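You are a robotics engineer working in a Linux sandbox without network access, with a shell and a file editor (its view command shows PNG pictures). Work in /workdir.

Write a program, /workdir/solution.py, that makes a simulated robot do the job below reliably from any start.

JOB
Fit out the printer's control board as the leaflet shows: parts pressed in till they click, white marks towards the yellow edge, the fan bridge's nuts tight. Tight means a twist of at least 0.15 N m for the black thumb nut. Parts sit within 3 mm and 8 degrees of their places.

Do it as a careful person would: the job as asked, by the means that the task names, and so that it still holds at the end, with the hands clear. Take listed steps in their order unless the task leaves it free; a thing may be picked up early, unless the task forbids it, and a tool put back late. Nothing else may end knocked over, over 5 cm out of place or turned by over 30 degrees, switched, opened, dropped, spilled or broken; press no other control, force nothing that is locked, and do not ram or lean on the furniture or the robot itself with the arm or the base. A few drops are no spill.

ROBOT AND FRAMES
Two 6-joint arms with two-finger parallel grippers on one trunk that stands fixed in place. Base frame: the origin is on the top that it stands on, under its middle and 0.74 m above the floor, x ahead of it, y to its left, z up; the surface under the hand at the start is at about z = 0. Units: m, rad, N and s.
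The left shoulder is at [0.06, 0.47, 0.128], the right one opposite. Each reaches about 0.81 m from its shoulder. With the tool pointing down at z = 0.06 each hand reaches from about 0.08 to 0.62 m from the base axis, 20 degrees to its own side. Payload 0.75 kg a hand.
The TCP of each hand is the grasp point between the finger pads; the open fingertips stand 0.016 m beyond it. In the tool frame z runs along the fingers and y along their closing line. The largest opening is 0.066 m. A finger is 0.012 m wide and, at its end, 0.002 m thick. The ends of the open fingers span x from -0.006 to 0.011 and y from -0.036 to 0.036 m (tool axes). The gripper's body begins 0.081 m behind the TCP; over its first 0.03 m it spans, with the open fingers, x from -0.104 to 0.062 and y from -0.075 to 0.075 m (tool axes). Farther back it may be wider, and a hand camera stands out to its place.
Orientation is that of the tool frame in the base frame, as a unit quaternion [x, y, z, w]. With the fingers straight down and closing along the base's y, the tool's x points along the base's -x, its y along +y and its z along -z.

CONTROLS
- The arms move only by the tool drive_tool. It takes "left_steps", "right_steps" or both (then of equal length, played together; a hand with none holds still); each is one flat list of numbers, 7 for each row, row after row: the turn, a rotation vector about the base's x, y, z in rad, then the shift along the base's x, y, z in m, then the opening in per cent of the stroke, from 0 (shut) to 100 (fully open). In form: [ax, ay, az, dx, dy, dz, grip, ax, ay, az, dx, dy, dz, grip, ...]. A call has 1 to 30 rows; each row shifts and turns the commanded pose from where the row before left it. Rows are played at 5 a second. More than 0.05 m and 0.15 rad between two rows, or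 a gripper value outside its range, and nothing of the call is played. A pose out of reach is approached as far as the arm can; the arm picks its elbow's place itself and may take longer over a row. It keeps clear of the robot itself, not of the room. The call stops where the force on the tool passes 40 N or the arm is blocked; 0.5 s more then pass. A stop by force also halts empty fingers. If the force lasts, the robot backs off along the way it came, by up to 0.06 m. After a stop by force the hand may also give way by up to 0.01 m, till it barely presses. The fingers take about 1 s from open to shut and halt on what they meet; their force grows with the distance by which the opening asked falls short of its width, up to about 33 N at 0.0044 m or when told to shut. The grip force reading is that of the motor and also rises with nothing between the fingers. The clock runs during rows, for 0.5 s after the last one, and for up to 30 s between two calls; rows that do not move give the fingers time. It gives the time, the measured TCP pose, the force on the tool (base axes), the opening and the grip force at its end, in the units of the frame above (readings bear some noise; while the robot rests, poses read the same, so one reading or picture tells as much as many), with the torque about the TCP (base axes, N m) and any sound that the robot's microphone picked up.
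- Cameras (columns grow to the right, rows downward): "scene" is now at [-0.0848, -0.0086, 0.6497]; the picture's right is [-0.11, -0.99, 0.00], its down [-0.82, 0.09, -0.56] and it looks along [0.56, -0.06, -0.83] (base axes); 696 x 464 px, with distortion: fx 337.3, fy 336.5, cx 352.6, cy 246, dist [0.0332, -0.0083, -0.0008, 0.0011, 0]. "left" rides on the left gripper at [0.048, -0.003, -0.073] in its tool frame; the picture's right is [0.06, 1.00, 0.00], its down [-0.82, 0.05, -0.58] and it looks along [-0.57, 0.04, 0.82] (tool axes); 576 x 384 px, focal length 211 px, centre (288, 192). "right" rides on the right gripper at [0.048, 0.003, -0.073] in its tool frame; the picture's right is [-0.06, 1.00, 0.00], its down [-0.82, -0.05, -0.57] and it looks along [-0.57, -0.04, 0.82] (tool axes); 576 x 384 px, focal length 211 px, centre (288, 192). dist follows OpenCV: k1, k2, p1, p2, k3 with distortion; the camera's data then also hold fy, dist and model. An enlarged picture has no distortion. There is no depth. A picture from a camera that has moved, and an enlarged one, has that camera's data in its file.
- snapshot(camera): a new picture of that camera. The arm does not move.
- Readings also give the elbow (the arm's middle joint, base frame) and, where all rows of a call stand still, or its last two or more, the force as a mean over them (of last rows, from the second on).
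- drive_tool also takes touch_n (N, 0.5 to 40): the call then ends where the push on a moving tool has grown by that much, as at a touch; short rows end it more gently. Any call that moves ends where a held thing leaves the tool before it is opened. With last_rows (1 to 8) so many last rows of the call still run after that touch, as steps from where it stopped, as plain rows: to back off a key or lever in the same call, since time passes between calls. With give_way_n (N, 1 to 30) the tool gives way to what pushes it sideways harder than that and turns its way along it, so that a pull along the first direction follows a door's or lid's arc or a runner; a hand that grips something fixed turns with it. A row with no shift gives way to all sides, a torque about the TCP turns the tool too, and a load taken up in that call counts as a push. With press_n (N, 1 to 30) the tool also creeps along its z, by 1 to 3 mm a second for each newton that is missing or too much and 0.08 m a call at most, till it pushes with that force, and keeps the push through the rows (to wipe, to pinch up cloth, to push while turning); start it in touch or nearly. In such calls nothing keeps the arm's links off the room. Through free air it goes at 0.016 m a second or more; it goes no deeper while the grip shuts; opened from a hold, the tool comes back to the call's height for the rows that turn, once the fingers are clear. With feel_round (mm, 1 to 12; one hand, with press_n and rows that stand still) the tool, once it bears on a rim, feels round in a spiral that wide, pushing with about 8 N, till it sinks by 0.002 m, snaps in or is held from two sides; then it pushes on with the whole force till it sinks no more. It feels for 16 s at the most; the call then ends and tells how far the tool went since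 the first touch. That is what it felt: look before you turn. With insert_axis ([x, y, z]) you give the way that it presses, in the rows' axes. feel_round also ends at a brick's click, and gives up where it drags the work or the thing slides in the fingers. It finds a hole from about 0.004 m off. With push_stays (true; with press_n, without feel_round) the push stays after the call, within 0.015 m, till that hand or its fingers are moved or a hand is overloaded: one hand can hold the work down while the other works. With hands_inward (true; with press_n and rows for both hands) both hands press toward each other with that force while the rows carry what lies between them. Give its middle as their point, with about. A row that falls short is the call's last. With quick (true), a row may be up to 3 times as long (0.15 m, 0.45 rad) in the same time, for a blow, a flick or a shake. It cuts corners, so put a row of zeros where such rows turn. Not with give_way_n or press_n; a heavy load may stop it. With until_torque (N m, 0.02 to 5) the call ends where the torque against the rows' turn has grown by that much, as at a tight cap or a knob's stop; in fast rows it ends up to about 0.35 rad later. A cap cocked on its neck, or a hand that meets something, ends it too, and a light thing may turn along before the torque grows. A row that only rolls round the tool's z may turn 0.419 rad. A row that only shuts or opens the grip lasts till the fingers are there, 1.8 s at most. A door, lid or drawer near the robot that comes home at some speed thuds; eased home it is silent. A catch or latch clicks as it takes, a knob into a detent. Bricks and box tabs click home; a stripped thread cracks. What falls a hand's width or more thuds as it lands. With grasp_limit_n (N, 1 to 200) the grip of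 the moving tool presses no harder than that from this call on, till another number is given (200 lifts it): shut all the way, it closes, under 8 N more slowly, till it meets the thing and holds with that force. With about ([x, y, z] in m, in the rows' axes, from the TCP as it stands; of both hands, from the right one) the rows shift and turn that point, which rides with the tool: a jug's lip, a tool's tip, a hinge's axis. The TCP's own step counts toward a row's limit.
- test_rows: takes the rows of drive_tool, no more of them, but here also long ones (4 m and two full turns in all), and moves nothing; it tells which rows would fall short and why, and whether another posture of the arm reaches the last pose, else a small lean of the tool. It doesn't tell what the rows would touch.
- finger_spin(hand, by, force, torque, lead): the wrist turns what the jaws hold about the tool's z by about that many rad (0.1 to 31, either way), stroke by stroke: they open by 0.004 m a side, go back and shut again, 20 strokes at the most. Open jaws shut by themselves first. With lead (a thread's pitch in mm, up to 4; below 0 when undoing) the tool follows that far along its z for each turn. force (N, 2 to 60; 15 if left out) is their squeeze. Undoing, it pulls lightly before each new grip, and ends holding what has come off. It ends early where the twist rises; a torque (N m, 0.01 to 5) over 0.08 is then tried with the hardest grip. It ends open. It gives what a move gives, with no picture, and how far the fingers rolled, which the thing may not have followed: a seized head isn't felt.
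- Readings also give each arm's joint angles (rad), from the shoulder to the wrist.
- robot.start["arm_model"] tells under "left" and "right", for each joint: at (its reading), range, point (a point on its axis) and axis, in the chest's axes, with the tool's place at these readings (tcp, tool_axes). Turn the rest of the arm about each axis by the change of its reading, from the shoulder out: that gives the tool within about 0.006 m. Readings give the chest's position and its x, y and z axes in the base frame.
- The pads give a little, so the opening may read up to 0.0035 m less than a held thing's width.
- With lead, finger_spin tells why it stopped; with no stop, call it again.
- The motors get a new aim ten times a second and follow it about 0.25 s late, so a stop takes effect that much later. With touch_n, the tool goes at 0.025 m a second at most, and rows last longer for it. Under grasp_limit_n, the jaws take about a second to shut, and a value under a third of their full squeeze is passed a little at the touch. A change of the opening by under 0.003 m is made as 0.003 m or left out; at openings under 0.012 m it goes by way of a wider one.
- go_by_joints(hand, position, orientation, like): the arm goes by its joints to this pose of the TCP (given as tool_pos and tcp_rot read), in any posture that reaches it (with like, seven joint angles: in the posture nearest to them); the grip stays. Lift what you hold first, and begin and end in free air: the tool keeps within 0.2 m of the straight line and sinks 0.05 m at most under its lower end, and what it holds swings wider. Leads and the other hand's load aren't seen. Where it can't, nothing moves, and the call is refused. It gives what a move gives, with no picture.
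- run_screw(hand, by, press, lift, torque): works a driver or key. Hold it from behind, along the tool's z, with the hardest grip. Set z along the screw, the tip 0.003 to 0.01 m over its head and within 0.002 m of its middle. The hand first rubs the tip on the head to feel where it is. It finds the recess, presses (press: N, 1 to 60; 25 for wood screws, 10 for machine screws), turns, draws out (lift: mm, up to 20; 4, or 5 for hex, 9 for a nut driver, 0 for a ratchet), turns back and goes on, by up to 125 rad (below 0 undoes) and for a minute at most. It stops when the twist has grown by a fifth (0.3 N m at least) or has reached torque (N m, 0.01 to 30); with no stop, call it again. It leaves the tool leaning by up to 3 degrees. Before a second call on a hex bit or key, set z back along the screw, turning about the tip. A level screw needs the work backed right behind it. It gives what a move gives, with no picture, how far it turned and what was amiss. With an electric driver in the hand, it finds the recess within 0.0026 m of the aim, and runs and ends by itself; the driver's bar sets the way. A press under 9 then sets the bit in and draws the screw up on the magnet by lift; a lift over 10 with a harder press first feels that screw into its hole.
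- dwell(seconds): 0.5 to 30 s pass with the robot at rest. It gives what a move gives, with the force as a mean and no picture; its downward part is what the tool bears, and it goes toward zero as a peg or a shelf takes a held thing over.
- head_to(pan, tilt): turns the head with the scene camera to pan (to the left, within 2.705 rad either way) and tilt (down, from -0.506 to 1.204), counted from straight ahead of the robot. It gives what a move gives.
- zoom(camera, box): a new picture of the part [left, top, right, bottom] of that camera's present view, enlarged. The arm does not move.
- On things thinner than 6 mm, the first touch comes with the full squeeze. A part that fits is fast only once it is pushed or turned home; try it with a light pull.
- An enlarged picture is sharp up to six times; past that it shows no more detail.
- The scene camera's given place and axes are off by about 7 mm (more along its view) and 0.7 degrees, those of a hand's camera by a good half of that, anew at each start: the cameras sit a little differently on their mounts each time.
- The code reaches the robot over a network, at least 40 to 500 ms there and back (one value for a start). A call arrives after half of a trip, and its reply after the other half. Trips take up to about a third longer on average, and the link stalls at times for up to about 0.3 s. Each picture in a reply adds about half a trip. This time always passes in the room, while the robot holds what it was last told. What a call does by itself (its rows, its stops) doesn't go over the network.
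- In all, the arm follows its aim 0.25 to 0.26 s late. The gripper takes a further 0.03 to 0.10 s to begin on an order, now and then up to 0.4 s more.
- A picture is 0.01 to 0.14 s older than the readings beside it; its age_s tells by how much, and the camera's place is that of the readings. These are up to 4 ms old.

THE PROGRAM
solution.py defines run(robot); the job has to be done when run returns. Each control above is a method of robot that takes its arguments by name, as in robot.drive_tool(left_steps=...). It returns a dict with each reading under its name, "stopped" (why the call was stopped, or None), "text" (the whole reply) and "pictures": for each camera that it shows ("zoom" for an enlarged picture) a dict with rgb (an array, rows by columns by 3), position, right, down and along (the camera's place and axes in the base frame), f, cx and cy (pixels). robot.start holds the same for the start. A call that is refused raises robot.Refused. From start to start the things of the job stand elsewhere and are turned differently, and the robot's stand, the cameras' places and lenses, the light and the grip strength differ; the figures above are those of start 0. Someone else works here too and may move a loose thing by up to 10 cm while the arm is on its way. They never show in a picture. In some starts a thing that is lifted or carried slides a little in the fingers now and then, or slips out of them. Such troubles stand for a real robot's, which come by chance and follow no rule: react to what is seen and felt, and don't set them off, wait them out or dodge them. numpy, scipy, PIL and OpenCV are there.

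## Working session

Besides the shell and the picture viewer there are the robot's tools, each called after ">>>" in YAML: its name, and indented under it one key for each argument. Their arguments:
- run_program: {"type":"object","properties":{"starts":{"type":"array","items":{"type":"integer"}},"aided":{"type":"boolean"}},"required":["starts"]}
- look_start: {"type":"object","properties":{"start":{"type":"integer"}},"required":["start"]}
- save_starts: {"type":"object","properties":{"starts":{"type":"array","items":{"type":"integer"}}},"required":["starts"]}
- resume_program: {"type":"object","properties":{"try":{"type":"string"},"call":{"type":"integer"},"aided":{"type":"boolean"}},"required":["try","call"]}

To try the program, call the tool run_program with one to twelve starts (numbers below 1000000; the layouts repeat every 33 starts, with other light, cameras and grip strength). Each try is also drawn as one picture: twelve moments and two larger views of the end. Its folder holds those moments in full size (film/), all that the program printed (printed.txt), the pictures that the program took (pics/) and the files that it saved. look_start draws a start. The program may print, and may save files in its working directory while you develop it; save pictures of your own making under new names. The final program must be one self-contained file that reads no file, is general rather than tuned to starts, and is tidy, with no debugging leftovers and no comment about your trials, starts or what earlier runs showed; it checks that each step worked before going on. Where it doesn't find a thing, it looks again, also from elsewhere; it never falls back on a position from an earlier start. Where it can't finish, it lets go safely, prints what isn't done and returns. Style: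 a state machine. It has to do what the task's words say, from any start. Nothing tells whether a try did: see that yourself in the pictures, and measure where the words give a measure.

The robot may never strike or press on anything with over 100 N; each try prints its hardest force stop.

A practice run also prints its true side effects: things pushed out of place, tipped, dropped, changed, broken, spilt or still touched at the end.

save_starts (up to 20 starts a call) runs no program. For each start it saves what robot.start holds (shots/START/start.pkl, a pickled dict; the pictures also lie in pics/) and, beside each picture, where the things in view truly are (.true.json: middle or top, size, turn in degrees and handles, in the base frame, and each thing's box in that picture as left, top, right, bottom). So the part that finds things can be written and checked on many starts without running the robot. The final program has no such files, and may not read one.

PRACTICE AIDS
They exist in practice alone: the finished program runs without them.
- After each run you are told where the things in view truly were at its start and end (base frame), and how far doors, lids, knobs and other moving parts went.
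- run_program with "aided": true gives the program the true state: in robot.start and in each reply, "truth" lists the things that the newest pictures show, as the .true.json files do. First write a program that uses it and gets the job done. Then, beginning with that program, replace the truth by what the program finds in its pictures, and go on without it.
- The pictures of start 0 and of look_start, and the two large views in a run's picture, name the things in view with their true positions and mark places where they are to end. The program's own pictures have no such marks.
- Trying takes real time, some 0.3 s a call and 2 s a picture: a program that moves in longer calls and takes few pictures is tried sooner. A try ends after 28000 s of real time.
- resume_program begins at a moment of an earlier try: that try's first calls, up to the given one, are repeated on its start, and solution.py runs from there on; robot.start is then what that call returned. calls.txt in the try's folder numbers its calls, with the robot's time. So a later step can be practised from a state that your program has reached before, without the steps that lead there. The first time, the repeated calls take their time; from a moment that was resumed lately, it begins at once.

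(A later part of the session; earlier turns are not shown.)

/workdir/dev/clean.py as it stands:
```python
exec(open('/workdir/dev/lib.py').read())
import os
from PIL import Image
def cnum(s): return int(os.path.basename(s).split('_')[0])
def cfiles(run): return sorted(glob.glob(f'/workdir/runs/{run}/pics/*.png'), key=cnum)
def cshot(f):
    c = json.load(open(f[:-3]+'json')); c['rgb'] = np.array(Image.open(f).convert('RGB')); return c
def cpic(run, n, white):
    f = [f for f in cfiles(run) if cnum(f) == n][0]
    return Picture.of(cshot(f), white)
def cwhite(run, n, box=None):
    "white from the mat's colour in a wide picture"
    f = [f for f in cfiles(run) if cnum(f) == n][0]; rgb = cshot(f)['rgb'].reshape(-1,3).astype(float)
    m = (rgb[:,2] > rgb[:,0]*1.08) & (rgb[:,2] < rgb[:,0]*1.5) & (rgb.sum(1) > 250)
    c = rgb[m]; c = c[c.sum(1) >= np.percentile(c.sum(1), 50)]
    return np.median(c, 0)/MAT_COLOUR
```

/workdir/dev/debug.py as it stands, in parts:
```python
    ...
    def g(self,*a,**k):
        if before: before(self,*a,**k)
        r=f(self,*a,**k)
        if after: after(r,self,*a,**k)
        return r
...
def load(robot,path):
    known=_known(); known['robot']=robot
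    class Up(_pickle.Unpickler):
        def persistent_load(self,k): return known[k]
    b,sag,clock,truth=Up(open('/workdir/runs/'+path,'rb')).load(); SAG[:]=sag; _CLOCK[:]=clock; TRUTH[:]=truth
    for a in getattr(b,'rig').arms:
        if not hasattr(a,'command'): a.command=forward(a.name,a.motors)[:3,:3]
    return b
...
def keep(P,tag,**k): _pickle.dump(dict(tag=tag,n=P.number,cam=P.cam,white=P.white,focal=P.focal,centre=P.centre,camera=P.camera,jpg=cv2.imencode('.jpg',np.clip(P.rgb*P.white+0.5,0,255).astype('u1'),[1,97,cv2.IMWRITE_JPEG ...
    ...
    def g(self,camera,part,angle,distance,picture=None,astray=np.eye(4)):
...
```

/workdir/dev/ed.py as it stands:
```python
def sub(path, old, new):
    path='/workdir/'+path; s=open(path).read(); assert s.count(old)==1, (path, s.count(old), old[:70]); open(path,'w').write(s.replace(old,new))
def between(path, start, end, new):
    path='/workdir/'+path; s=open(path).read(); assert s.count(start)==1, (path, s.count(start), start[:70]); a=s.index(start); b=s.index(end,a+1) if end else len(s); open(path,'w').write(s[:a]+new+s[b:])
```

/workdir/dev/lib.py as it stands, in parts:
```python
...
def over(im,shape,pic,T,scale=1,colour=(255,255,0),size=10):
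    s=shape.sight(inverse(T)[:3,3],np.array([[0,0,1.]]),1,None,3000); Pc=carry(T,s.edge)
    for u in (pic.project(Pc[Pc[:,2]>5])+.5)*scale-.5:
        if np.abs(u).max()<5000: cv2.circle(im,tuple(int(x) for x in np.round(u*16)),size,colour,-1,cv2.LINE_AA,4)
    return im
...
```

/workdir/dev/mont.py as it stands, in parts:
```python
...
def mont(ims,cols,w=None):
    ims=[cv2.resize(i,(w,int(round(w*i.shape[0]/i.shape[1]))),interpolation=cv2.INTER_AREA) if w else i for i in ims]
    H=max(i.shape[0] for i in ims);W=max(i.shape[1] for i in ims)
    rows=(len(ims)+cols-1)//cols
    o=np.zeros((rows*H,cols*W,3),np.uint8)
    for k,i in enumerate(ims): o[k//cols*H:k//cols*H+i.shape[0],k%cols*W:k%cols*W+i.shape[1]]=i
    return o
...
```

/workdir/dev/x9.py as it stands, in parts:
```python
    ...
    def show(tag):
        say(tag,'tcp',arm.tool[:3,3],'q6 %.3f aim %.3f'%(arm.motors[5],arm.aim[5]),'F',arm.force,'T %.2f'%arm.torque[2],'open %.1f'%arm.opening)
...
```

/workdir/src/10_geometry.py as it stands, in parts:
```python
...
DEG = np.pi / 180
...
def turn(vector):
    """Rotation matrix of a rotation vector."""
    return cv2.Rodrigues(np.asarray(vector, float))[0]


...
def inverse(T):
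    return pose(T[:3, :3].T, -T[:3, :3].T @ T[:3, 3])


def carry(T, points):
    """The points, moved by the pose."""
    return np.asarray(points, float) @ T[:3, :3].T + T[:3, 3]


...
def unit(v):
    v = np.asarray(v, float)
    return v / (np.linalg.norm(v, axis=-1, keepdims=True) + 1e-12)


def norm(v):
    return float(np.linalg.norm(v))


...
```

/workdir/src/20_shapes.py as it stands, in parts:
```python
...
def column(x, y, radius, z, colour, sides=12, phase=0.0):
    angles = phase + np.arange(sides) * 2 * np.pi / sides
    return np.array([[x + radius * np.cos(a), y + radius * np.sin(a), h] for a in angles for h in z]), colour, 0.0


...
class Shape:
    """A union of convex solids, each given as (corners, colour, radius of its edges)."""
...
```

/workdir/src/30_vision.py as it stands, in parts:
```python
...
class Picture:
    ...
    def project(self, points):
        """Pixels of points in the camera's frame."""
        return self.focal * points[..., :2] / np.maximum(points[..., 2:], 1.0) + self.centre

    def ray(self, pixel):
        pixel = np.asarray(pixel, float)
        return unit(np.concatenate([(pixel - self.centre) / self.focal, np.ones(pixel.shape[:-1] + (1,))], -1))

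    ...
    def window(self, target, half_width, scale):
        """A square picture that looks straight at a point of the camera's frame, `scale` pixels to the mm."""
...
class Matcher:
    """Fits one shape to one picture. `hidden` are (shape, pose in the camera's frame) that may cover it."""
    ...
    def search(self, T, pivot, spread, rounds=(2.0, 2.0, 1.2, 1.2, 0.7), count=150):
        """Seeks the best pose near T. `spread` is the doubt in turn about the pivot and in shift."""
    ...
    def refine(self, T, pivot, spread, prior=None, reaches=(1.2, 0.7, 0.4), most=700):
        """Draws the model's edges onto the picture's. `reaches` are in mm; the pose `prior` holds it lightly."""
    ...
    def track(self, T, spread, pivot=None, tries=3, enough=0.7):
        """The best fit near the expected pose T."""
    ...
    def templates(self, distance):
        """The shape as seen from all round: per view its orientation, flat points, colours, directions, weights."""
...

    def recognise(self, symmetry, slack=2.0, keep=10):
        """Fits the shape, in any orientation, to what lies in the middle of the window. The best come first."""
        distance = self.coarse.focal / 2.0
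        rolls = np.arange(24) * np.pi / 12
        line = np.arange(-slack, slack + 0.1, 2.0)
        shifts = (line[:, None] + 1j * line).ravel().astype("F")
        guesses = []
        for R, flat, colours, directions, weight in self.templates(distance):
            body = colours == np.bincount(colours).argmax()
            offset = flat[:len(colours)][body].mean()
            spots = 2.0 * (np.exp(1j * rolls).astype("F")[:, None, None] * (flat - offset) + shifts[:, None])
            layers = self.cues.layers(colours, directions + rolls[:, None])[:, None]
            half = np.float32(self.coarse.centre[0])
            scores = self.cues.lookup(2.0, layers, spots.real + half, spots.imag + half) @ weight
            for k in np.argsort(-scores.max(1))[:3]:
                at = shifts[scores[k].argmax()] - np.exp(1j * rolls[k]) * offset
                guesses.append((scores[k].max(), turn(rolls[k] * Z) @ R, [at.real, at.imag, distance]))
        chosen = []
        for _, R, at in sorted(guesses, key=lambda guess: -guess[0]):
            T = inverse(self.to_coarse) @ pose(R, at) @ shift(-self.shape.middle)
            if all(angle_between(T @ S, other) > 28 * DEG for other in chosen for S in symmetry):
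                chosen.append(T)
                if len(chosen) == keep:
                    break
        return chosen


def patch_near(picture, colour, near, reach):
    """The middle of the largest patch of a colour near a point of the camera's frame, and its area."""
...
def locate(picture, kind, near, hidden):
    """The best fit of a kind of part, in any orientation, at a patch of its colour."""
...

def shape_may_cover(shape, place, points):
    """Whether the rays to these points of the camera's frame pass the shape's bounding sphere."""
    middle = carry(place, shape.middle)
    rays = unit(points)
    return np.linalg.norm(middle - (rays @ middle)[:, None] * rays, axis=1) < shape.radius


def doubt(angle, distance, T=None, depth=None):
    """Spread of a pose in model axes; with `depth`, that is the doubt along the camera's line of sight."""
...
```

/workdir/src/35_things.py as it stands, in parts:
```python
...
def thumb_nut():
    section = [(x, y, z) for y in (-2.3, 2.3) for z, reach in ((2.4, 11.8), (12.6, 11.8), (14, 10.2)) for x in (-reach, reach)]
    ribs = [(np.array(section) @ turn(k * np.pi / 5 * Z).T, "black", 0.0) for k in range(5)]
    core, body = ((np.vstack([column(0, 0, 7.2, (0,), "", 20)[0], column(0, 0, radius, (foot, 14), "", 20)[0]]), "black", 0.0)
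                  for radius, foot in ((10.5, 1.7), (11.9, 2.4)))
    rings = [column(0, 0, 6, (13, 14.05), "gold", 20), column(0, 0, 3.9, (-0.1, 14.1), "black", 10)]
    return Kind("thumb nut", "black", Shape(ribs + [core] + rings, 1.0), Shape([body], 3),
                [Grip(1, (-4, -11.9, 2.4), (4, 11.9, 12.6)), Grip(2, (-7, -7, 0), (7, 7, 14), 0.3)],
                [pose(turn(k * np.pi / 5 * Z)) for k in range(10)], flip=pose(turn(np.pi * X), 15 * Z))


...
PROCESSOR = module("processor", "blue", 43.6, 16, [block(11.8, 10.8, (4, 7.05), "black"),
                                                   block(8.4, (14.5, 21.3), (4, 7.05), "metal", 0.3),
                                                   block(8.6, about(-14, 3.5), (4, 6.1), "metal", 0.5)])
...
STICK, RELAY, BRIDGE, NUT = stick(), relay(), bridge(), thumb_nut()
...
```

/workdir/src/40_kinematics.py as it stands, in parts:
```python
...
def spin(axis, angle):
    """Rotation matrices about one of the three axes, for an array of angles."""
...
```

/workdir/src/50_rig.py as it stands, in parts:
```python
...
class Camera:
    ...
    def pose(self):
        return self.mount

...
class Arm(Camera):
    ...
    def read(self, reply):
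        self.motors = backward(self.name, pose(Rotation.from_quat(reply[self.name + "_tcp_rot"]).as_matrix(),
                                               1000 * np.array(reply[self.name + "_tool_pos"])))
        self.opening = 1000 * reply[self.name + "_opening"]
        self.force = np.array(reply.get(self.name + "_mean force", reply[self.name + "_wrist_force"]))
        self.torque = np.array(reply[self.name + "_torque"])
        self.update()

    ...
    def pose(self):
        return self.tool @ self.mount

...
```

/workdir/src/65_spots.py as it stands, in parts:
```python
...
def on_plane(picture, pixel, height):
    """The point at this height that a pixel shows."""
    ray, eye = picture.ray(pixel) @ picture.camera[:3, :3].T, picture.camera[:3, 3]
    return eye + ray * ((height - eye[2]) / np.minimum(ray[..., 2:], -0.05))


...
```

View /workdir/v/a.png

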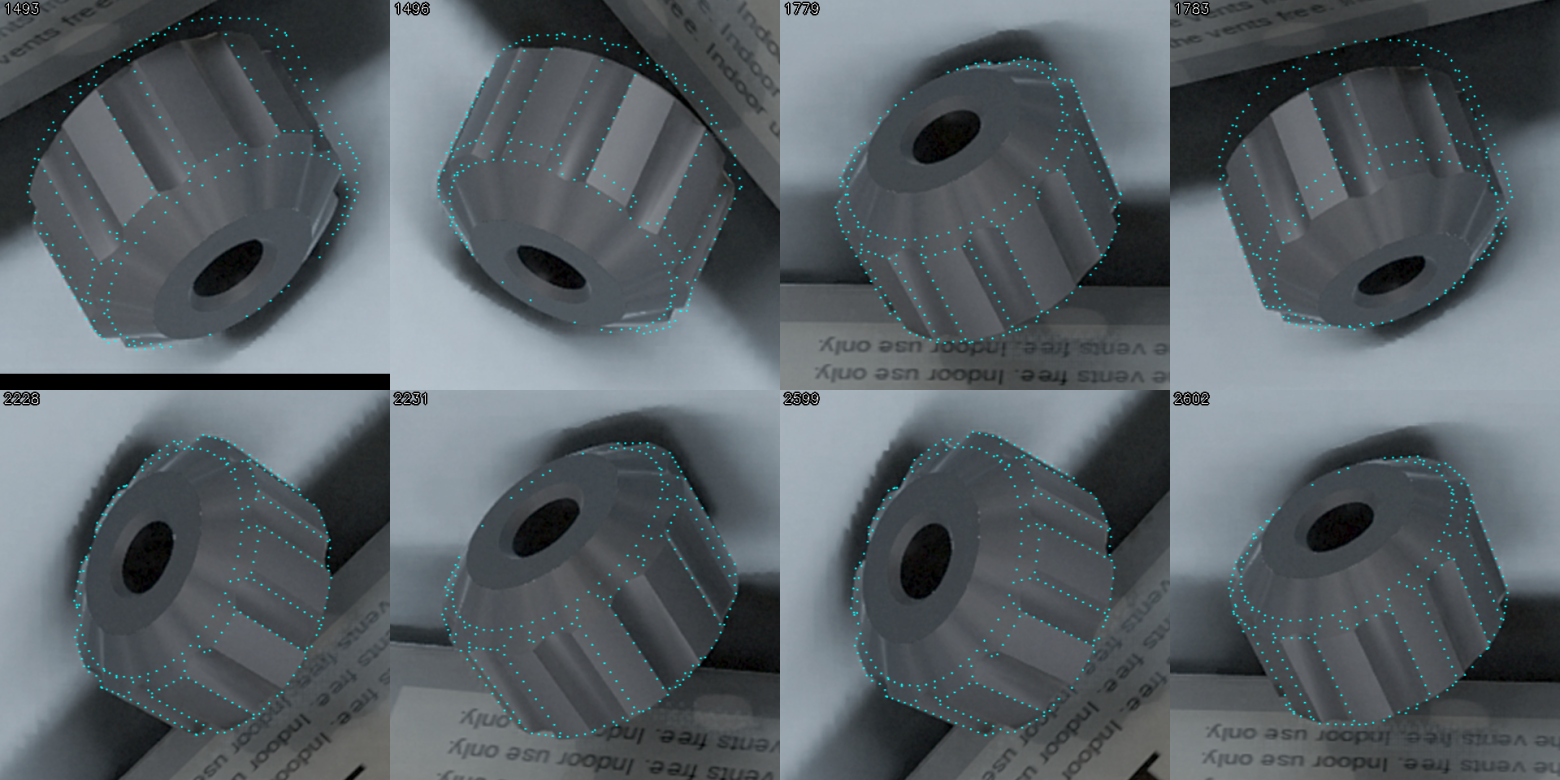

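```bash
cd /workdir && cat src/20_shapes.py; cat dev/ed.py; grep -n "locate" dev/debug.py src/*.py
```

```text
# ---------------------------------------------------------------------------------------------
# Solid models
# ---------------------------------------------------------------------------------------------

# Hue in degrees, its spread, and the saturation from which the colour counts.
HUES = {"red": (0, 12, 0.36), "orange": (26, 8, 0.48), "gold": (47, 9, 0.48), "green": (134, 12, 0.33),
        "board": (146, 16, 0.33), "teal": (182, 11, 0.48), "blue": (216, 15, 0.42), "purple": (268, 20, 0.3)}
COLOURS = list(HUES) + ["black", "white", "metal"]


def block(x, y, z, colour, rounding=0.0):
    """A box; each of x, y, z is a (from, to) pair, or a width about zero."""
    spans = [(-s / 2, s / 2) if np.isscalar(s) else s for s in (x, y, z)]
    return np.array(list(itertools.product(*spans)), float), colour, rounding


def about(middle, width):
    return middle - width / 2, middle + width / 2


def column(x, y, radius, z, colour, sides=12, phase=0.0):
    angles = phase + np.arange(sides) * 2 * np.pi / sides
    return np.array([[x + radius * np.cos(a), y + radius * np.sin(a), h] for a in angles for h in z]), colour, 0.0


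@dataclass
class Sight:
    """What an eye sees of a shape: points on its edges and points on its faces."""
    edge: np.ndarray
    tangent: np.ndarray
    edge_weight: np.ndarray
    face: np.ndarray
    colour: np.ndarray
    face_area: float
    outward: np.ndarray  # where an edge point goes if the solid looks thicker than it is


class Shape:
    """A union of convex solids, each given as (corners, colour, radius of its edges)."""

    def __init__(self, solids, spacing=1.0):
        self.solids, self.spacing = solids, spacing
        planes, self.first, colours, samples, offset = [], [], [], [], 0
        for corners, colour, rounding in solids:
            faces = ConvexHull(corners).equations
            faces = faces[np.unique(np.round(faces, 5), axis=0, return_index=True)[1]]
            on = np.abs(corners @ faces[:, :3].T + faces[:, 3]) < 1e-4
            for a, b in itertools.combinations(range(len(faces)), 2):
                ends = np.flatnonzero(on[:, a] & on[:, b])
                if len(ends) == 2:
                    n = int(norm(corners[ends[0]] - corners[ends[1]]) / spacing + 0.45)
                    samples += [(*(ends + offset), len(planes) + a, len(planes) + b, (k + 0.5) / n, rounding)
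                                for k in range(n)]
            self.first.append(len(planes))
            planes += list(faces)
            colours += [COLOURS.index(colour)] * len(faces)
            offset += len(corners)
        samples = np.array(samples)
        self.planes, self.plane_colour = np.array(planes), np.array(colours)
        self.owner = np.repeat(np.arange(len(solids)), np.diff(self.first + [len(planes)]))
        self.corners = np.vstack([solid[0] for solid in solids])
        self.ends, self.sides = samples[:, :2].astype(int), samples[:, 2:4].astype(int)
        self.share, self.rounding = samples[:, 4:5], samples[:, 5]
        start, end = self.corners[self.ends[:, 0]], self.corners[self.ends[:, 1]]
        self.points, self.tangents = start + self.share * (end - start), unit(end - start)
        self.hull = self.corners[ConvexHull(self.corners).vertices]
        self.low, self.high = self.hull.min(0), self.hull.max(0)
        self.middle = (self.low + self.high) / 2
        self.radius = float(np.linalg.norm(self.hull - self.middle, axis=1).max())
        self.templates = {}
        spans = list(zip(self.first, self.first[1:] + [len(planes)]))
        self.spans, most = spans, max(b - a for a, b in spans)
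        self.walls = np.array([self.planes[np.resize(np.arange(a, b), most)] for a, b in spans], "f").transpose(1, 0, 2)

    def distance(self, points):
        """How far points lie outside the shape, at least; below zero they are inside."""
        flat = np.reshape(points, (-1, 3)).astype("f")
        heights = self.walls[..., :3] @ flat.T + self.walls[..., 3:]
        return heights.max(0).min(0).reshape(np.shape(points)[:-1])

    def cast(self, eye, rays):
        """For rays from the eye: how many ray lengths away they hit, and which plane (-1: none)."""
        slope = self.planes[:, :3].astype("f") @ rays.T.astype("f")
        slope[slope == 0] = 1e-9
        t = -(self.planes[:, :3] @ eye + self.planes[:, 3]).astype("f")[:, None] / slope
        entering = slope < 0
        t_in, t_out = np.where(entering, t, -np.inf), np.where(entering, np.inf, t)
        enter = np.array([t_in[a:b].max(0) for a, b in self.spans])
        leave = np.array([t_out[a:b].min(0) for a, b in self.spans])
        enter[(enter >= leave) | (enter <= 0)] = np.inf
        depth = enter.min(0)
        hit = (t_in == depth) & (self.owner[:, None] == enter.argmin(0))
        return depth, np.where(np.isfinite(depth), hit.argmax(0), -1)

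    def sight(self, eye, rays, area, wanted=None, most=700):
        """Visible edge points and, where the rays hit, face points; `wanted` filters both."""
        towards = self.points - eye
        distance = np.linalg.norm(towards, axis=1)
        towards /= distance[:, None]
        na, nb = self.planes[self.sides[:, 0], :3], self.planes[self.sides[:, 1], :3]
        front_a, front_b = (na * towards).sum(1) < 0, (nb * towards).sum(1) < 0
        outline = front_a != front_b
        length = np.sqrt(np.maximum(0, 1 - (self.tangents * towards).sum(1) ** 2))
        k = np.flatnonzero((front_a | front_b) & (outline | ((na * nb).sum(1) < 0.8)) & (length > 0.3))
        if wanted is not None:
            k = k[wanted(self.points[k])]
        thinning = max(1.0, len(k) / most)
        k = k[(np.arange(int(len(k) / thinning)) * thinning).astype(int)]
        out = (na + nb)[k]
        across = unit(np.cross(self.tangents[k], towards[k]))
        across *= np.sign((out * across).sum(1) + 1e-9)[:, None]
        probes = [(self.points[k] + side * across - eye) / distance[k, None] for side in (-0.12, 0.12)]
        depth, plane = self.cast(eye, np.vstack(probes + [rays]))
        n = len(k)
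        inner, outer, hit = plane[:n], plane[n:2 * n], plane[2 * n:] >= 0
        own = self.owner[self.sides[k, 0]]
        seen = np.minimum(depth[:n], depth[n:2 * n]) > distance[k] - 1.0
        seen &= ((inner >= 0) & (self.owner[inner] == own)) | ((outer >= 0) & (self.owner[outer] == own))
        alike = (inner >= 0) & (outer >= 0) & (self.plane_colour[inner] == self.plane_colour[outer])
        seen &= ~(alike & ((self.planes[inner, :3] * self.planes[outer, :3]).sum(1) > 0.9))
        inset = np.where(outline[k, None], (np.maximum((out * across).sum(1), 1) - 1)[:, None] * across, 0.29 * out)
        edge = self.points[k] - self.rounding[k, None] * inset
        weight = np.where(alike, 0.45, 1.0) * length[k] * self.spacing * thinning
        face, colour = eye + rays[hit] * depth[2 * n:][hit, None], self.plane_colour[plane[2 * n:][hit]]
        if wanted is not None and len(face):
            keep = wanted(face)
            face, colour = face[keep], colour[keep]
        return Sight(edge[seen], self.tangents[k][seen], weight[seen], face, colour, area, (across * outline[k, None])[seen])

    def rays_from(self, eye, count):
        """A grid of about `count` rays over the shape, and the area that each stands for."""
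        R = facing(self.middle - eye)
        distance = norm(self.middle - eye)
        local = (self.hull - eye) @ R
        spread = local[:, :2] / local[:, 2:] * distance
        return ray_grid(spread.min(0), spread.max(0), distance, count, R)


def ray_grid(low, high, distance, count, R):
    """Rays through a rectangle at this distance along R's z axis, on a staggered grid."""
    k = np.arange(count) + 0.5
    grid = low + np.c_[k / count, (k * 0.6180339887) % 1] * (high - low)
    return unit(np.c_[grid, np.full(count, distance)]) @ R.T, float(np.prod(high - low)) / count


def sub(path, old, new):
    path='/workdir/'+path; s=open(path).read(); assert s.count(old)==1, (path, s.count(old), old[:70]); open(path,'w').write(s.replace(old,new))
def between(path, start, end, new):
    path='/workdir/'+path; s=open(path).read(); assert s.count(start)==1, (path, s.count(start), start[:70]); a=s.index(start); b=s.index(end,a+1) if end else len(s); open(path,'w').write(s[:a]+new+s[b:])
dev/debug.py:103:def _locate(f):
dev/debug.py:106:        say('  locate',kind.name,'e %.2f c %.2f seen %.0f score %.0f'%(fit.edges,fit.colour,fit.seen,fit.score),carry(T,kind.shape.middle),'tilt %.0f'%(np.arccos(T[2,2])/DEG))
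dev/debug.py:107:        keep(picture,'locate' if fit.good else 'no',T=fit.pose,kind=kind.name,near=near,hidden=_hid(hidden)); return fit
dev/debug.py:109:locate=_locate(locate)
dev/debug.py:120:for _n in 'calibrate locate_bridge begin_part find pick inspect hand_over insert release check press recover give_up finish lay_bridge check_bridge start_nut screw tighten check_nut check_again put_down'.split():
src/30_vision.py:389:def locate(picture, kind, near, hidden):
src/75_finder.py:109:        fits = [(kind, locate(picture, kind, near, hidden)) for kind in kinds]
src/90_job.py:55:        return self.locate_bridge
src/90_job.py:57:    def locate_bridge(self):
src/90_job.py:180:            fit = locate(picture, part.kind, near, self.bench.covers(arm, part))
src/90_job.py:541:            return self.locate_bridge
```

```bash
cd /tmp && cat > t3.py <<'EOF'
exec(open('/workdir/dev/clean.py').read())
run='047_start213'
white=cwhite(run,1511); keep=pickle.load(open('/tmp/nutposes.pkl','rb'))
def nut(foot=2.4,flat=7.2,hole=None,cfoot=1.7,lip=0):
    section = [(x, y, z) for y in (-2.3, 2.3) for z, reach in ((foot, 11.8), (12.6, 11.8), (14, 10.2)) for x in (-reach, reach)]
    section += [(x, y, cfoot) for y in (-2.3, 2.3) for x in (-10.2, 10.2)]
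    ribs = [(np.array(section) @ turn(k * np.pi / 5 * Z).T, "black", 0.0) for k in range(5)]
    core = (np.vstack([column(0, 0, flat, (0,), "", 20)[0], column(0, 0, 10.5, (cfoot, 14), "", 20)[0]]), "black", 0.0)
    rings = [column(0, 0, 6, (13, 14.05), "gold", 20), column(0, 0, 3.9, (1 if hole else -0.1, 14.1), "black", 10)]
    if hole: rings.append(column(0,0,hole,(-0.05,1),"metal",10))
    return Shape(ribs+[core]+rings,1.0)
Ps={b:cpic(run,b,white) for b in keep}
def test(**k):
    S=nut(**k); out=[]
    for b,T in keep.items():
        P=Ps[b]; m=Matcher(P,S,carry(T,S.middle),[])
        fs=[m.refine(T@pose(spin(2,r*DEG)),S.middle,doubt(0.1,2,T,6),reaches=(1.6,1.2,0.7,0.4)) for r in (-12,0,12)]
        f=max(fs,key=lambda f:f.edges); out.append(f.edges)
    print(k,np.array(out),'%.3f'%np.mean(out),flush=True)
test()
for hole in (2.4,2.7,3.0): test(hole=hole)
for foot,cfoot in ((3.0,2.1),(3.5,2.5),(4,2.9),(4.5,3.3)): test(hole=2.7,foot=foot,cfoot=cfoot)
EOF
python3 t3.py
```

```text
{} [0.35 0.46 0.5  0.34 0.5  0.47 0.46 0.51] 0.449
{'hole': 2.4} [0.48 0.45 0.47 0.34 0.46 0.47 0.46 0.49] 0.452
{'hole': 2.7} [0.4  0.42 0.49 0.31 0.46 0.49 0.43 0.48] 0.436
{'hole': 3.0} [0.4  0.44 0.51 0.31 0.48 0.48 0.46 0.49] 0.447
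{'hole': 2.7, 'foot': 3.0, 'cfoot': 2.1} [0.39 0.46 0.42 0.31 0.47 0.46 0.47 0.49] 0.433
{'hole': 2.7, 'foot': 3.5, 'cfoot': 2.5} [0.39 0.46 0.4  0.29 0.42 0.39 0.43 0.45] 0.404
{'hole': 2.7, 'foot': 4, 'cfoot': 2.9} [0.4  0.43 0.41 0.3  0.38 0.41 0.39 0.41] 0.390
{'hole': 2.7, 'foot': 4.5, 'cfoot': 3.3} [0.37 0.45 0.4  0.3  0.4  0.4  0.39 0.4 ] 0.389
```

```bash
cd /tmp && cat > t4.py <<'EOF'
exec(open('/tmp/t3.py').read().split('test()\n')[0])
S=nut(hole=3.0); ims=[]
for b in (1779,2599,2231):
    T=keep[b]; P=Ps[b]; m=Matcher(P,S,carry(T,S.middle),[])
    f=max([m.refine(T@pose(spin(2,r*DEG)),S.middle,doubt(0.1,2,T,6),reaches=(1.6,1.2,0.7,0.4)) for r in (-12,0,12)],key=lambda f:f.edges)
    u=P.project(carry(f.pose,S.middle)).astype(int)
    base=cv2.resize((np.clip(P.rgb[:,:,::-1]*2.2,0,1)**0.9*255).astype('u1'),None,fx=2,fy=2,interpolation=cv2.INTER_CUBIC)
    im=over(base,S,P,f.pose,2)
    for r,z,c in ((7.2,0,(0,0,255)),):
        a=np.linspace(0,6.28,40)
        for p in (P.project(carry(f.pose,np.c_[r*np.cos(a),r*np.sin(a),np.full(40,z)]))+.5)*2-.5: cv2.circle(im,tuple(p.round().astype(int)),1,c,-1)
    ims.append(np.pad(im,((300,300),(300,300),(0,0)))[2*u[1]+50:2*u[1]+550,2*u[0]+50:2*u[0]+550])
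cv2.imwrite('/workdir/v/a.png',np.hstack(ims))
EOF
python3 t4.py
```

```text
(no output)
```

View /workdir/v/a.png

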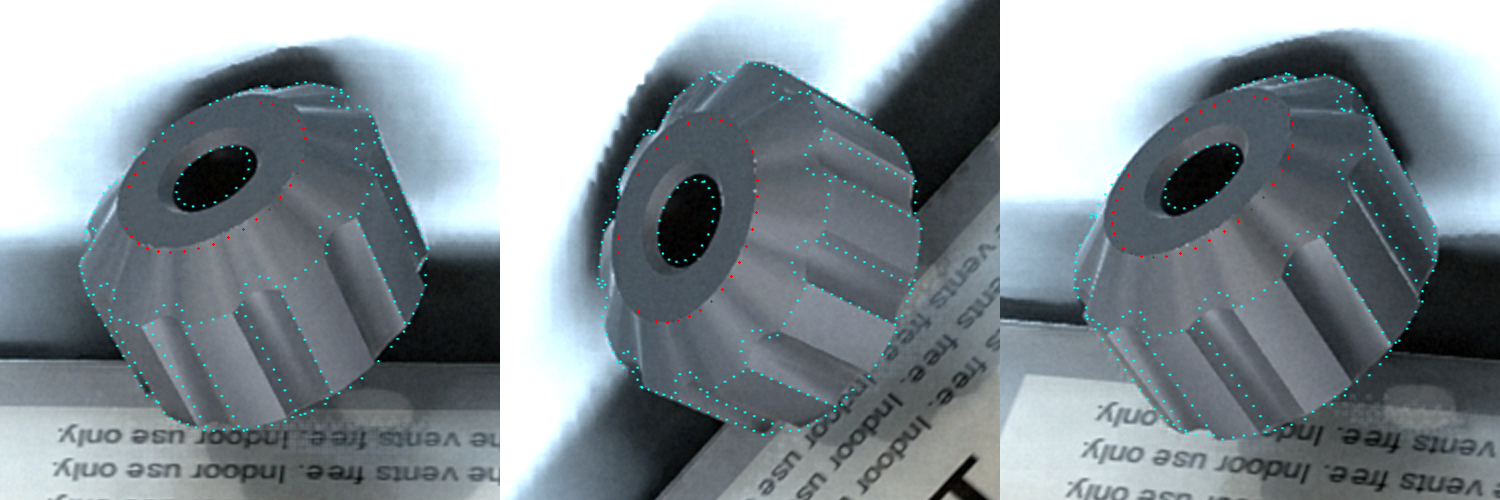

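```bash
cd /workdir && cp -r src bak/src_047 && python3 - <<'EOF'
exec(open('/workdir/dev/ed.py').read())
sub('src/35_things.py','''column(0, 0, 3.9, (-0.1, 14.1), "black", 10)]''','''column(0, 0, 3.9, (1, 14.1), "black", 10), column(0, 0, 3, (-0.05, 1), "metal", 10)]''')
sub('src/30_vision.py','''    def recognise(self, symmetry, slack=2.0, keep=10):
        """Fits the shape, in any orientation, to what lies in the middle of the window. The best come first."""
        distance = self.coarse.focal / 2.0
        rolls = np.arange(24) * np.pi / 12
        line = np.arange(-slack, slack + 0.1, 2.0)
        shifts = (line[:, None] + 1j * line).ravel().astype("F")
        guesses = []
        for R, flat, colours, directions, weight in self.templates(distance):
''','''    def recognise(self, symmetry, slack, tilt, keep=10):
        """Fits the shape, at most so far from lying on a side, to what is in the middle of the window. The best come first."""
        distance, sides = self.coarse.focal / 2.0, np.vstack([S[:3, :3] for S in symmetry])
        all_rolls = np.arange(24) * np.pi / 12
        ups = self.coarse.camera[2, :3] @ spin(2, all_rolls)
        line = np.arange(-slack, slack + 0.1, 2.0)
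        shifts = (line[:, None] + 1j * line).ravel().astype("F")
        guesses = []
        for R, flat, colours, directions, weight in self.templates(distance):
            rolls = all_rolls[np.abs(ups @ R @ sides.T).max(1) > np.cos(tilt)]
''')
between('src/30_vision.py','def locate(picture','def shape_may_cover','''def locate(picture, kind, near, hidden):
    """The best fit of a kind of part, in any orientation, at a patch of its colour."""
    shape, fits = kind.shape, []
    matcher = Matcher(picture, shape, near, hidden)
    for T in matcher.recognise(kind.symmetry, 2, 90 * DEG):
        spread = doubt(0.16, 1.5, T, 0.04 * norm(near))
        T = matcher.search(T, shape.middle, spread, (2.0, 1.2, 1.2, 0.7), 100)
        fits.append(matcher.refine(T, shape.middle, spread, most=400))
    fits = sorted(fits, key=lambda fit: -fit.score)[:2]
    guesses = [fit.pose @ S for fit in fits for S in (np.eye(4), kind.flip) if S is not None]
    fits += [matcher.track(T, doubt(0.07, 1.0, T, 0.03 * norm(near)), tries=1) for T in guesses]
    return max(fits, key=lambda fit: fit.score)


def locate_flat(picture, kind, near, hidden):
    """The same, for a part that merges with what is round it: it has to lie flat, and as far away as the patch."""
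    shape, fits = kind.shape, []
    matcher = Matcher(picture, shape, near, hidden, 14)
    for T in matcher.recognise(kind.symmetry, 8, 13 * DEG, 24):
        T = matcher.search(T, shape.middle, doubt(0.1, 1.2, T, 0.3), (1.2, 1.2, 0.7), 100)
        fits.append(matcher.refine(T, shape.middle, doubt(0.1, 1.5, T, 3), most=400))
    guesses = [fit.pose for fit in sorted(fits, key=lambda fit: -fit.edges)[:3]]
    guesses += [T @ pose(spin(2, ribs)) for T in guesses * (len(kind.symmetry) > 2) for ribs in (-12 * DEG, 12 * DEG)]
    fits += [matcher.refine(T, shape.middle, doubt(0.1, 1.5, T, 4), reaches=(1.6, 1.2, 0.7, 0.4)) for T in guesses]
    return max(fits, key=lambda fit: fit.edges)


''')
EOF
grep -n "def spin" -A12 src/10_geometry.py; cd /tmp; cat > t1.py <<'EOF'
exec(open('/workdir/dev/clean.py').read())
run='047_start213'
white=cwhite(run,1511); keep=pickle.load(open('/tmp/nutposes.pkl','rb'))
ims=[]
for b in keep:
    P=cpic(run,b,white)
    near=carry(inverse(P.camera),on_plane(P,P.size/2,18))
    t=time.time(); fit=locate_flat(P,NUT,near,[])
    W=P.camera@fit.pose
    print(b,'edges %.2f colour %.2f score %.0f seen %.0f'%(fit.edges,fit.colour,fit.score,fit.seen),carry(W,NUT.shape.middle),W[:3,2],'off',carry(keep[b],NUT.shape.middle)-near,'%.1fs'%(time.time()-t))
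    ims.append(lab(over(show(P),NUT.shape,P,fit.pose),str(b)))
cv2.imwrite('/workdir/v/a.png',mont(ims,4,390))
EOF
python3 t1.py
```

```text
1493 edges 0.38 colour 0.93 score 257 seen 178 [266.96 -74.55  13.4 ] [-0.96 -0.27  0.  ] off [ 1.9  11.81 -2.47] 0.4s
1496 edges 0.35 colour 1.00 score 279 seen 148 [263.4  -84.58  14.07] [ 0.94  0.28 -0.19] off [-3.66  7.88  3.15] 0.3s
1779 edges 0.33 colour 1.00 score 171 seen 144 [279.32 -85.03  13.14] [0.91 0.36 0.2 ] off [-1.55 -2.54 -7.66] 0.3s
1783 edges 0.43 colour 1.00 score 270 seen 138 [264.98 -77.07  11.82] [ 0.96  0.29 -0.03] off [-0.56  8.94  1.79] 0.3s
2228 edges 0.33 colour 1.00 score 216 seen 166 [271.7  -86.71  16.2 ] [ 0.95  0.26 -0.17] off [-4.06 -3.44 -2.72] 0.3s
2231 edges 0.41 colour 1.00 score 243 seen 140 [275.82 -86.57  17.51] [0.96 0.28 0.01] off [ -3.23  -2.44 -10.21] 0.3s
2599 edges 0.42 colour 0.91 score 236 seen 195 [274.64 -85.86  15.33] [-0.96 -0.28 -0.01] off [-4.45 -2.42 -2.66] 0.3s
2602 edges 0.39 colour 0.93 score 227 seen 174 [273.74 -83.8   18.19] [-0.95 -0.3  -0.04] off [-0.57 -4.16 -7.79] 0.3s
```

```bash
cd /workdir && cat dev/build.py && ls dev && cat dev/x7.py dev/x8.py; sed -n 95,150p dev/debug.py
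```

```text
import sys,glob
src='\n\n'.join(open(f).read() for f in sorted(glob.glob('/workdir/src/*.py')))
for f in sys.argv[1:]: src+='\n\n'+open('/workdir/dev/%s.py'%f).read()
compile(src,'solution.py','exec'); open('/workdir/solution.py','w').write(src); print(src.count('\n'),'lines')
__pycache__
aim.py
basic.py
build.py
cal1.py
calrep.py
calstat.py
cj.py
cl.py
clean.py
cmd.py
core0.py
csheet.py
debug.py
driversheet.py
ed.py
ends.sh
endsheet.py
finalsheet.py
fit3.py
fitboard.py
fitboard2.py
fitboard3.py
fitboard4.py
fitfinger.py
fitparts.py
fitparts2.py
h3.py
hemmed.py
ins.py
landings.py
lg.sh
lib.py
models.py
mont.py
nuts.sh
pair.py
plantest.py
pushes.py
regress.py
rolls.py
route1.py
stat.py
swing.py
x1.py
x10.py
x2.py
x3.py
x4.py
x5.py
x6.py
x7.py
x8.py
x9.py
def run(robot):
    job=Job(robot); job.MOST_FAILURES=5; DEADLINE[0]=900
    job.todo=[PLAN[k] for k in (17,18,19)]
    job.run(job.clear_view)
def _skew(s):
    if not hasattr(s,'_sk'):
        s._sk=1
        for a in s.rig.arms: a.command=turn(np.array([1.5,1.2,0])*DEG)@a.command
_wrap(Job,'start_nut',before=_skew); Job.start_nut.__name__='start_nut'
def run(robot):
    job=Job(robot); job.MOST_FAILURES=6; DEADLINE[0]=1100
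    job.todo=[PLAN[k] for k in (17,18,19)]
    job.run(job.clear_view); say('END')
        h=self.height(part); f(self,part); say('  afloat %.1f -> %.1f'%(h,self.height(part)))
    return g
Bench.ground=_ground(Bench.ground)
def _compared(r,s,part,taker):
    fit,m=_LAST; E=inverse(part.holder.pose)@taker.tool; d=gap(np.eye(4),inverse(E)@fit.pose,TIP)
    say('  hands e %.2f seen %.0f'%(fit.edges,fit.seen),d[:3]/DEG,d[3:],'sd',np.sqrt(np.diag(fit.covariance))[3:]); keep(m.picture,'hands',T=fit.pose,prior=E,opening=taker.opening,kind='hand',hidden=_hid(m.hidden))
_wrap(Bench,'compare_hands',_compared)
_wrap(Calibration,'surprise',lambda r,s,c,fit,p:say('  board view',c.name,'e %.2f c %.2f seen %.0f surprise %.1f'%(fit.edges,fit.colour,fit.seen,r)))
def _locate(f):
    def g(picture,kind,near,hidden):
        fit=f(picture,kind,near,hidden); T=picture.camera@fit.pose
        say('  locate',kind.name,'e %.2f c %.2f seen %.0f score %.0f'%(fit.edges,fit.colour,fit.seen,fit.score),carry(T,kind.shape.middle),'tilt %.0f'%(np.arccos(T[2,2])/DEG))
        keep(picture,'locate' if fit.good else 'no',T=fit.pose,kind=kind.name,near=near,hidden=_hid(hidden)); return fit
    return g
locate=_locate(locate)
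def _state(name):
    f=getattr(Job,name)
    def g(self):
        if name=='begin_part': save(self,str(len(self.bench.fitted)))
        if name in ('insert','lay_bridge','start_nut','tighten'): save(self,name+str(len(self.bench.fitted)))
        say('STATE',name,self.todo[0][0].name if self.todo else '','cpu %.0f'%_time.process_time())
        try: return f(self)
        except Trouble as t: say('TROUBLE',t); raise
        except FAULTS: import traceback; say('TROUBLE FAULT',traceback.format_exc()); print('FAULT'); raise
    g.__name__=name; setattr(Job,name,g)
for _n in 'calibrate locate_bridge begin_part find pick inspect hand_over insert release check press recover give_up finish lay_bridge check_bridge start_nut screw tighten check_nut check_again put_down'.split():
    if hasattr(Job,_n): _state(_n)
_wrap(Finder,'examine',before=lambda s,spot:say(' examine',spot))
_wrap(Finder,'examine_bridge',lambda r,s,spot:(say(' bridge',spot,'e %.2f c %.2f'%(_LAST[0].edges,_LAST[0].colour),r and r.middle),keep(_PIC[0],'bridge',T=inverse(_PIC[0].camera)@r.pose if r else _LAST[0].pose,kind=BRIDGE.name)))
_wrap(Finder,'look_around',lambda r,s,t:(say(' look around',t),keep(_PIC[0],'around')))
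_wrap(Finder,'survey',lambda r,s:say(' survey',' '.join('%s(%.0f,%.0f):%.0f'%(q.colour,*q.at[:2],q.area) for q in s.bench.spots)))
_COST=[0]; _wrap(Planner,'onward',lambda r,*a:_COST.__setitem__(0,r[0]))
def _g(g): return 'None' if g is None else 'z %s y %s tip %s w %.1f c %.2f'%(g.tool[:3,2],g.tool[:3,1],carry(g.tool,TIP),g.width,g.cost)
_wrap(Planner,'first_grasp',lambda r,s,part:say(' first grasp',r[0].name,_g(r[1]),'lean %.0f slant %.0f'%(lean(part.pose@r[1].tool)/DEG,r[1].slant/DEG)))
_wrap(Job,'inspect',lambda r,s:say(' next grasp (%.1f)'%_COST[0],_g(s.grasp),'| held',_g(s.planner.hold(s.part)[0])))
Job.inspect.__name__='inspect'
_wrap(Planner,'meeting',lambda r,s,part,g:say(' meeting',forward(part.holder.name,r)[:3,3],r))
_wrap(Rig,'set_grip',lambda r,s,arm,o,**k:say('  grip',arm.name,'%.1f -> %.1f'%(o,arm.opening)))
_wrap(Rig,'settle',lambda r,s,arm,goal,across=0,along=0,tries=0,points=(TIP,):say('  settled',r,twice(goal).T@gap(goal,arm.tool,np.mean(points,0))*np.r_[[1/DEG]*3,1,1,1]))
_SOCKET=[]
def _sighted(S,s,*a):
    _SOCKET[:]=[S,s]; t,a=s.offset(S); fit=_LAST[0]; d=gap(s.bench.board@s.seat,S)
    say('  sight e %.2f seen %.0f'%(fit.edges,fit.seen),'board off',d[:3]/DEG,d[3:],'=> turn',t/DEG,'end',a); keep(_LAST[1].picture,'board',T=fit.pose,kind='board',hidden=_hid(_LAST[1].hidden))
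_wrap(Job,'sight',_sighted)
def _pushed(r,s,arm,point,forces,sways=None):
    e=''
    if _SOCKET and _SOCKET[1].part is not None and _SOCKET[1].part.holder is arm: t,a=_SOCKET[1].offset(_SOCKET[0]); e='turn %s end %s'%(t/DEG,a)
    say('  push %.0f'%norm(forces[-1]),'F',arm.force,e or carry(arm.tool,TIP),'open %.1f'%arm.opening)
_wrap(Rig,'push',_pushed)
_wrap(Job,'see_placed',lambda r,s,*a:say('  placed e %.2f'%_LAST[0].edges,s.offset(r)[0]/DEG,s.offset(r)[1],'board',s.bench.board[:2,3]))
_wrap(Rig,'roll',lambda r,s,arm,angle,*a,**k:say('  roll %.2f'%angle,r,'q6 %.2f T %.2f'%(arm.motors[5],arm.torque[2]),'F',arm.force,'tcp',arm.tool[:3,3],'lean %.1f'%(lean(arm.tool)/DEG),'elbow %.2f'%arm.joints[2]))
_TW=[0]; _wrap(Rig,'wind',lambda r,s,arm,a:say('  wobble %.1f'%(norm(arm.tool[:3,2]-_TW[0])/DEG)),lambda s,arm,a:_TW.__setitem__(0,arm.tool[:3,2]))
def _deadline(s,*a,**k):
    if _CLOCK[0]>DEADLINE[0]: raise SystemExit('deadline')
DEADLINE=[3600]; _wrap(Rig,'relax',before=_deadline); _wrap(Room,'travel',before=_deadline)
_wrap(Job,'lift_off',lambda r,s,rim,S:say('  lifted',r,s.offset(S)[1]))
```

```bash
cd /tmp && cat > t5.py <<'EOF'
exec(open('/workdir/dev/clean.py').read())
run='047_start214'
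n0=[cnum(f) for f in cfiles(run) if f.endswith('left.png') and cnum(f)>0][0]
white=cwhite(run,n0); print(white)
K=PROCESSOR
for b in (441,444,452,458,464,470,477,482,487,497,505,512,518,526,540,603,660):
    P=cpic(run,b,white)
    d=(K.shape.radius+4)*P.focal/192
    best=None
    for dist in (95,115,150):
        near,area=patch_near(P,'blue',P.ray(P.size/2)*dist,30)
        f=locate(P,K,near,[])
        if best is None or f.edges>best.edges: best,m=f,Matcher(P,K.shape,carry(f.pose,K.shape.middle),[],13)
    f=m.track(best.pose,doubt(0.04,2.5)); g=m.track(f.pose@K.flip,doubt(0.03,0.7),tries=1)
    print(b,'facing %.2f'%unit(inverse(f.pose)[:3,3])[2],'edges %.2f %.2f'%(f.edges,g.edges),'score %.0f %.0f diff %.0f'%(f.score,g.score,f.score-g.score),'y axis',(P.camera@f.pose)[:3,1],flush=True)
EOF
python3 t5.py; grep -h "watch" /workdir/runs/045_start95/log.txt | head -5; sed -n 60,94p /workdir/dev/debug.py
```

```text
[206.25 204.23 201.3 ]
441 facing -0.85 edges 0.74 0.72 score 1528 1509 diff 20 y axis [ 0.21 -0.98  0.04]
444 facing -0.94 edges 0.77 0.77 score 1530 1525 diff 5 y axis [ 0.2  -0.98  0.05]
452 facing -0.99 edges 0.76 0.76 score 1220 1269 diff -49 y axis [ 0.2  -0.98  0.06]
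458 facing -0.89 edges 0.69 0.70 score 1238 1206 diff 31 y axis [-0.2   0.98 -0.05]
464 facing -0.96 edges 0.78 0.76 score 1299 1295 diff 4 y axis [-0.2   0.98 -0.06]
470 facing -0.96 edges 0.74 0.76 score 1284 1300 diff -16 y axis [-0.2   0.98 -0.05]
477 facing -0.87 edges 0.56 0.74 score 942 1281 diff -339 y axis [-0.23  0.97 -0.03]
482 facing -0.89 edges 0.71 0.70 score 1182 1160 diff 22 y axis [-0.24  0.97 -0.02]
487 facing -0.99 edges 0.70 0.68 score 1066 1042 diff 24 y axis [-0.    1.   -0.08]
497 facing -0.99 edges 0.64 0.64 score 981 940 diff 41 y axis [ 0.01 -1.    0.09]
505 facing 0.91 edges 0.70 0.57 score 951 556 diff 395 y axis [-0.84  0.36 -0.42]
512 facing 0.91 edges 0.66 0.49 score 910 474 diff 437 y axis [-0.82  0.38 -0.42]
518 facing 0.91 edges 0.63 0.48 score 828 433 diff 395 y axis [ 0.03 -1.    0.07]
526 facing 0.92 edges 0.60 0.47 score 793 437 diff 356 y axis [ 0.02 -1.    0.07]
540 facing 0.92 edges 0.64 0.47 score 788 421 diff 367 y axis [ 0.01 -1.    0.02]
603 facing 0.94 edges 0.75 0.54 score 942 559 diff 384 y axis [ 0.02 -1.   -0.04]
660 facing 0.92 edges 0.74 0.58 score 932 649 diff 283 y axis [ 0.03 -1.    0.05]
[ 121 #62]   watch left blue driver OK e 0.79 c 0.96 seen 373 sure 455  turned 0.7 side 1.0 depth 0.2 (raw +0.0 0.2deg) sd 0.9
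[ 131 #70]   watch left blue driver OK e 0.80 c 0.97 seen 362 sure 455  turned 0.2 side 0.8 depth 0.0 (raw -0.5 0.0deg) sd 0.9
[ 147 #75]   watch left blue driver OK e 0.84 c 0.92 seen 362 sure 455  turned 0.2 side 0.0 depth -0.0 (raw -0.3 0.1deg) sd 0.9
[ 147 #76]   watch right blue driver OK e 0.58 c 0.77 seen 166 sure 455  turned 0.8 side 1.3 depth 0.5 (raw +2.1 0.2deg) sd 0.7
[ 161 #85]   watch left blue driver OK e 0.93 c 0.94 seen 360 sure 455  turned 0.9 side 1.1 depth 0.1 (raw +0.3 0.0deg) sd 1.8
    with open('state_%s.pkl'%tag,'wb') as f: Pk(f).dump((b,SAG,list(_CLOCK),list(TRUTH)))
    say('saved',tag)
def load(robot,path):
    known=_known(); known['robot']=robot
    class Up(_pickle.Unpickler):
        def persistent_load(self,k): return known[k]
    b,sag,clock,truth=Up(open('/workdir/runs/'+path,'rb')).load(); SAG[:]=sag; _CLOCK[:]=clock; TRUTH[:]=truth
    for a in getattr(b,'rig').arms:
        if not hasattr(a,'command'): a.command=forward(a.name,a.motors)[:3,:3]
    return b
_PICS=open('pics.pkl','wb')
def keep(P,tag,**k): _pickle.dump(dict(tag=tag,n=P.number,cam=P.cam,white=P.white,focal=P.focal,centre=P.centre,camera=P.camera,jpg=cv2.imencode('.jpg',np.clip(P.rgb*P.white+0.5,0,255).astype('u1'),[1,97,cv2.IMWRITE_JPEG_SAMPLING_FACTOR,cv2.IMWRITE_JPEG_SAMPLING_FACTOR_444])[1],**k),_PICS); _PICS.flush()
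def report(b):
    c=b.calibration; sd=np.sqrt(np.diag(c.covariance)); u=np.r_[[1/DEG]*3,1,1,1]
    say('board',c.board[:3,3],turn_vector(c.board[:3,:3])/DEG,'sd',sd[c.slots['board']]*u)
    for a in b.rig.arms: say(a.name,a.offsets/DEG,'sd',sd[c.slots[a.name+' joints']]/DEG,'mount',a.mount[:3,3],'sd',sd[c.slots[a.name]]*u,a.white)

def _hid(h): return [(s.solids,p) for s,p in h]
def _watch(f):
    def g(self,camera,part,angle,distance,picture=None,astray=np.eye(4)):
        before=part.pose; cov=part.covariance; fits=[]; tr=Matcher.track
        def t(m,*a,**k): r=tr(m,*a,**k); fits.append(r); return r
        Matcher.track=t
        try: r=f(self,camera,part,angle,distance,picture,astray)
        finally: Matcher.track=tr
        fit=min(fits,key=lambda q:np.abs(camera.pose@q.pose-part.pose).sum()); P=picture or _PIC[0]; flip=angle_between(before,part.pose)>2.5 and part.kind.flip is not None
        b=before@part.kind.flip if flip else before; m=part.kind.shape.middle; ray=unit(part.middle-camera.pose[:3,3]); own=ray@part.pose[:3,:3]
        d=gap(b,part.pose if r else camera.pose@fit.pose,m); raw=gap(part.pose,camera.pose@fit.pose,m)
        say('  watch',camera.name,part.kind.name,'OK' if r else 'BAD','e %.2f c %.2f seen %.0f sure %.0f'%(fit.edges,fit.colour,fit.seen,part.sure),'FLIP'*flip,'turned %.1f side %.1f depth %.1f (raw %+.1f %.1fdeg) sd %.1f'%(norm(d[:3])/DEG,norm(d[3:]-ray*(d[3:]@ray)),d[3:]@ray,raw[3:]@ray,norm(raw[:3])/DEG,np.sqrt(own@part.covariance[3:,3:]@own)))
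        keep(P,'watch' if r else 'BAD',T=inverse(camera.pose)@part.pose if r else fit.pose,kind=part.kind.name,prior=inverse(camera.pose)@before,cov=cov,doubt=(angle,distance),hidden=_hid(self.covers(camera,part,astray)))
        return r
    return g
Bench.watch=_watch(Bench.watch)
def _ground(f):
    def g(self,part):
```

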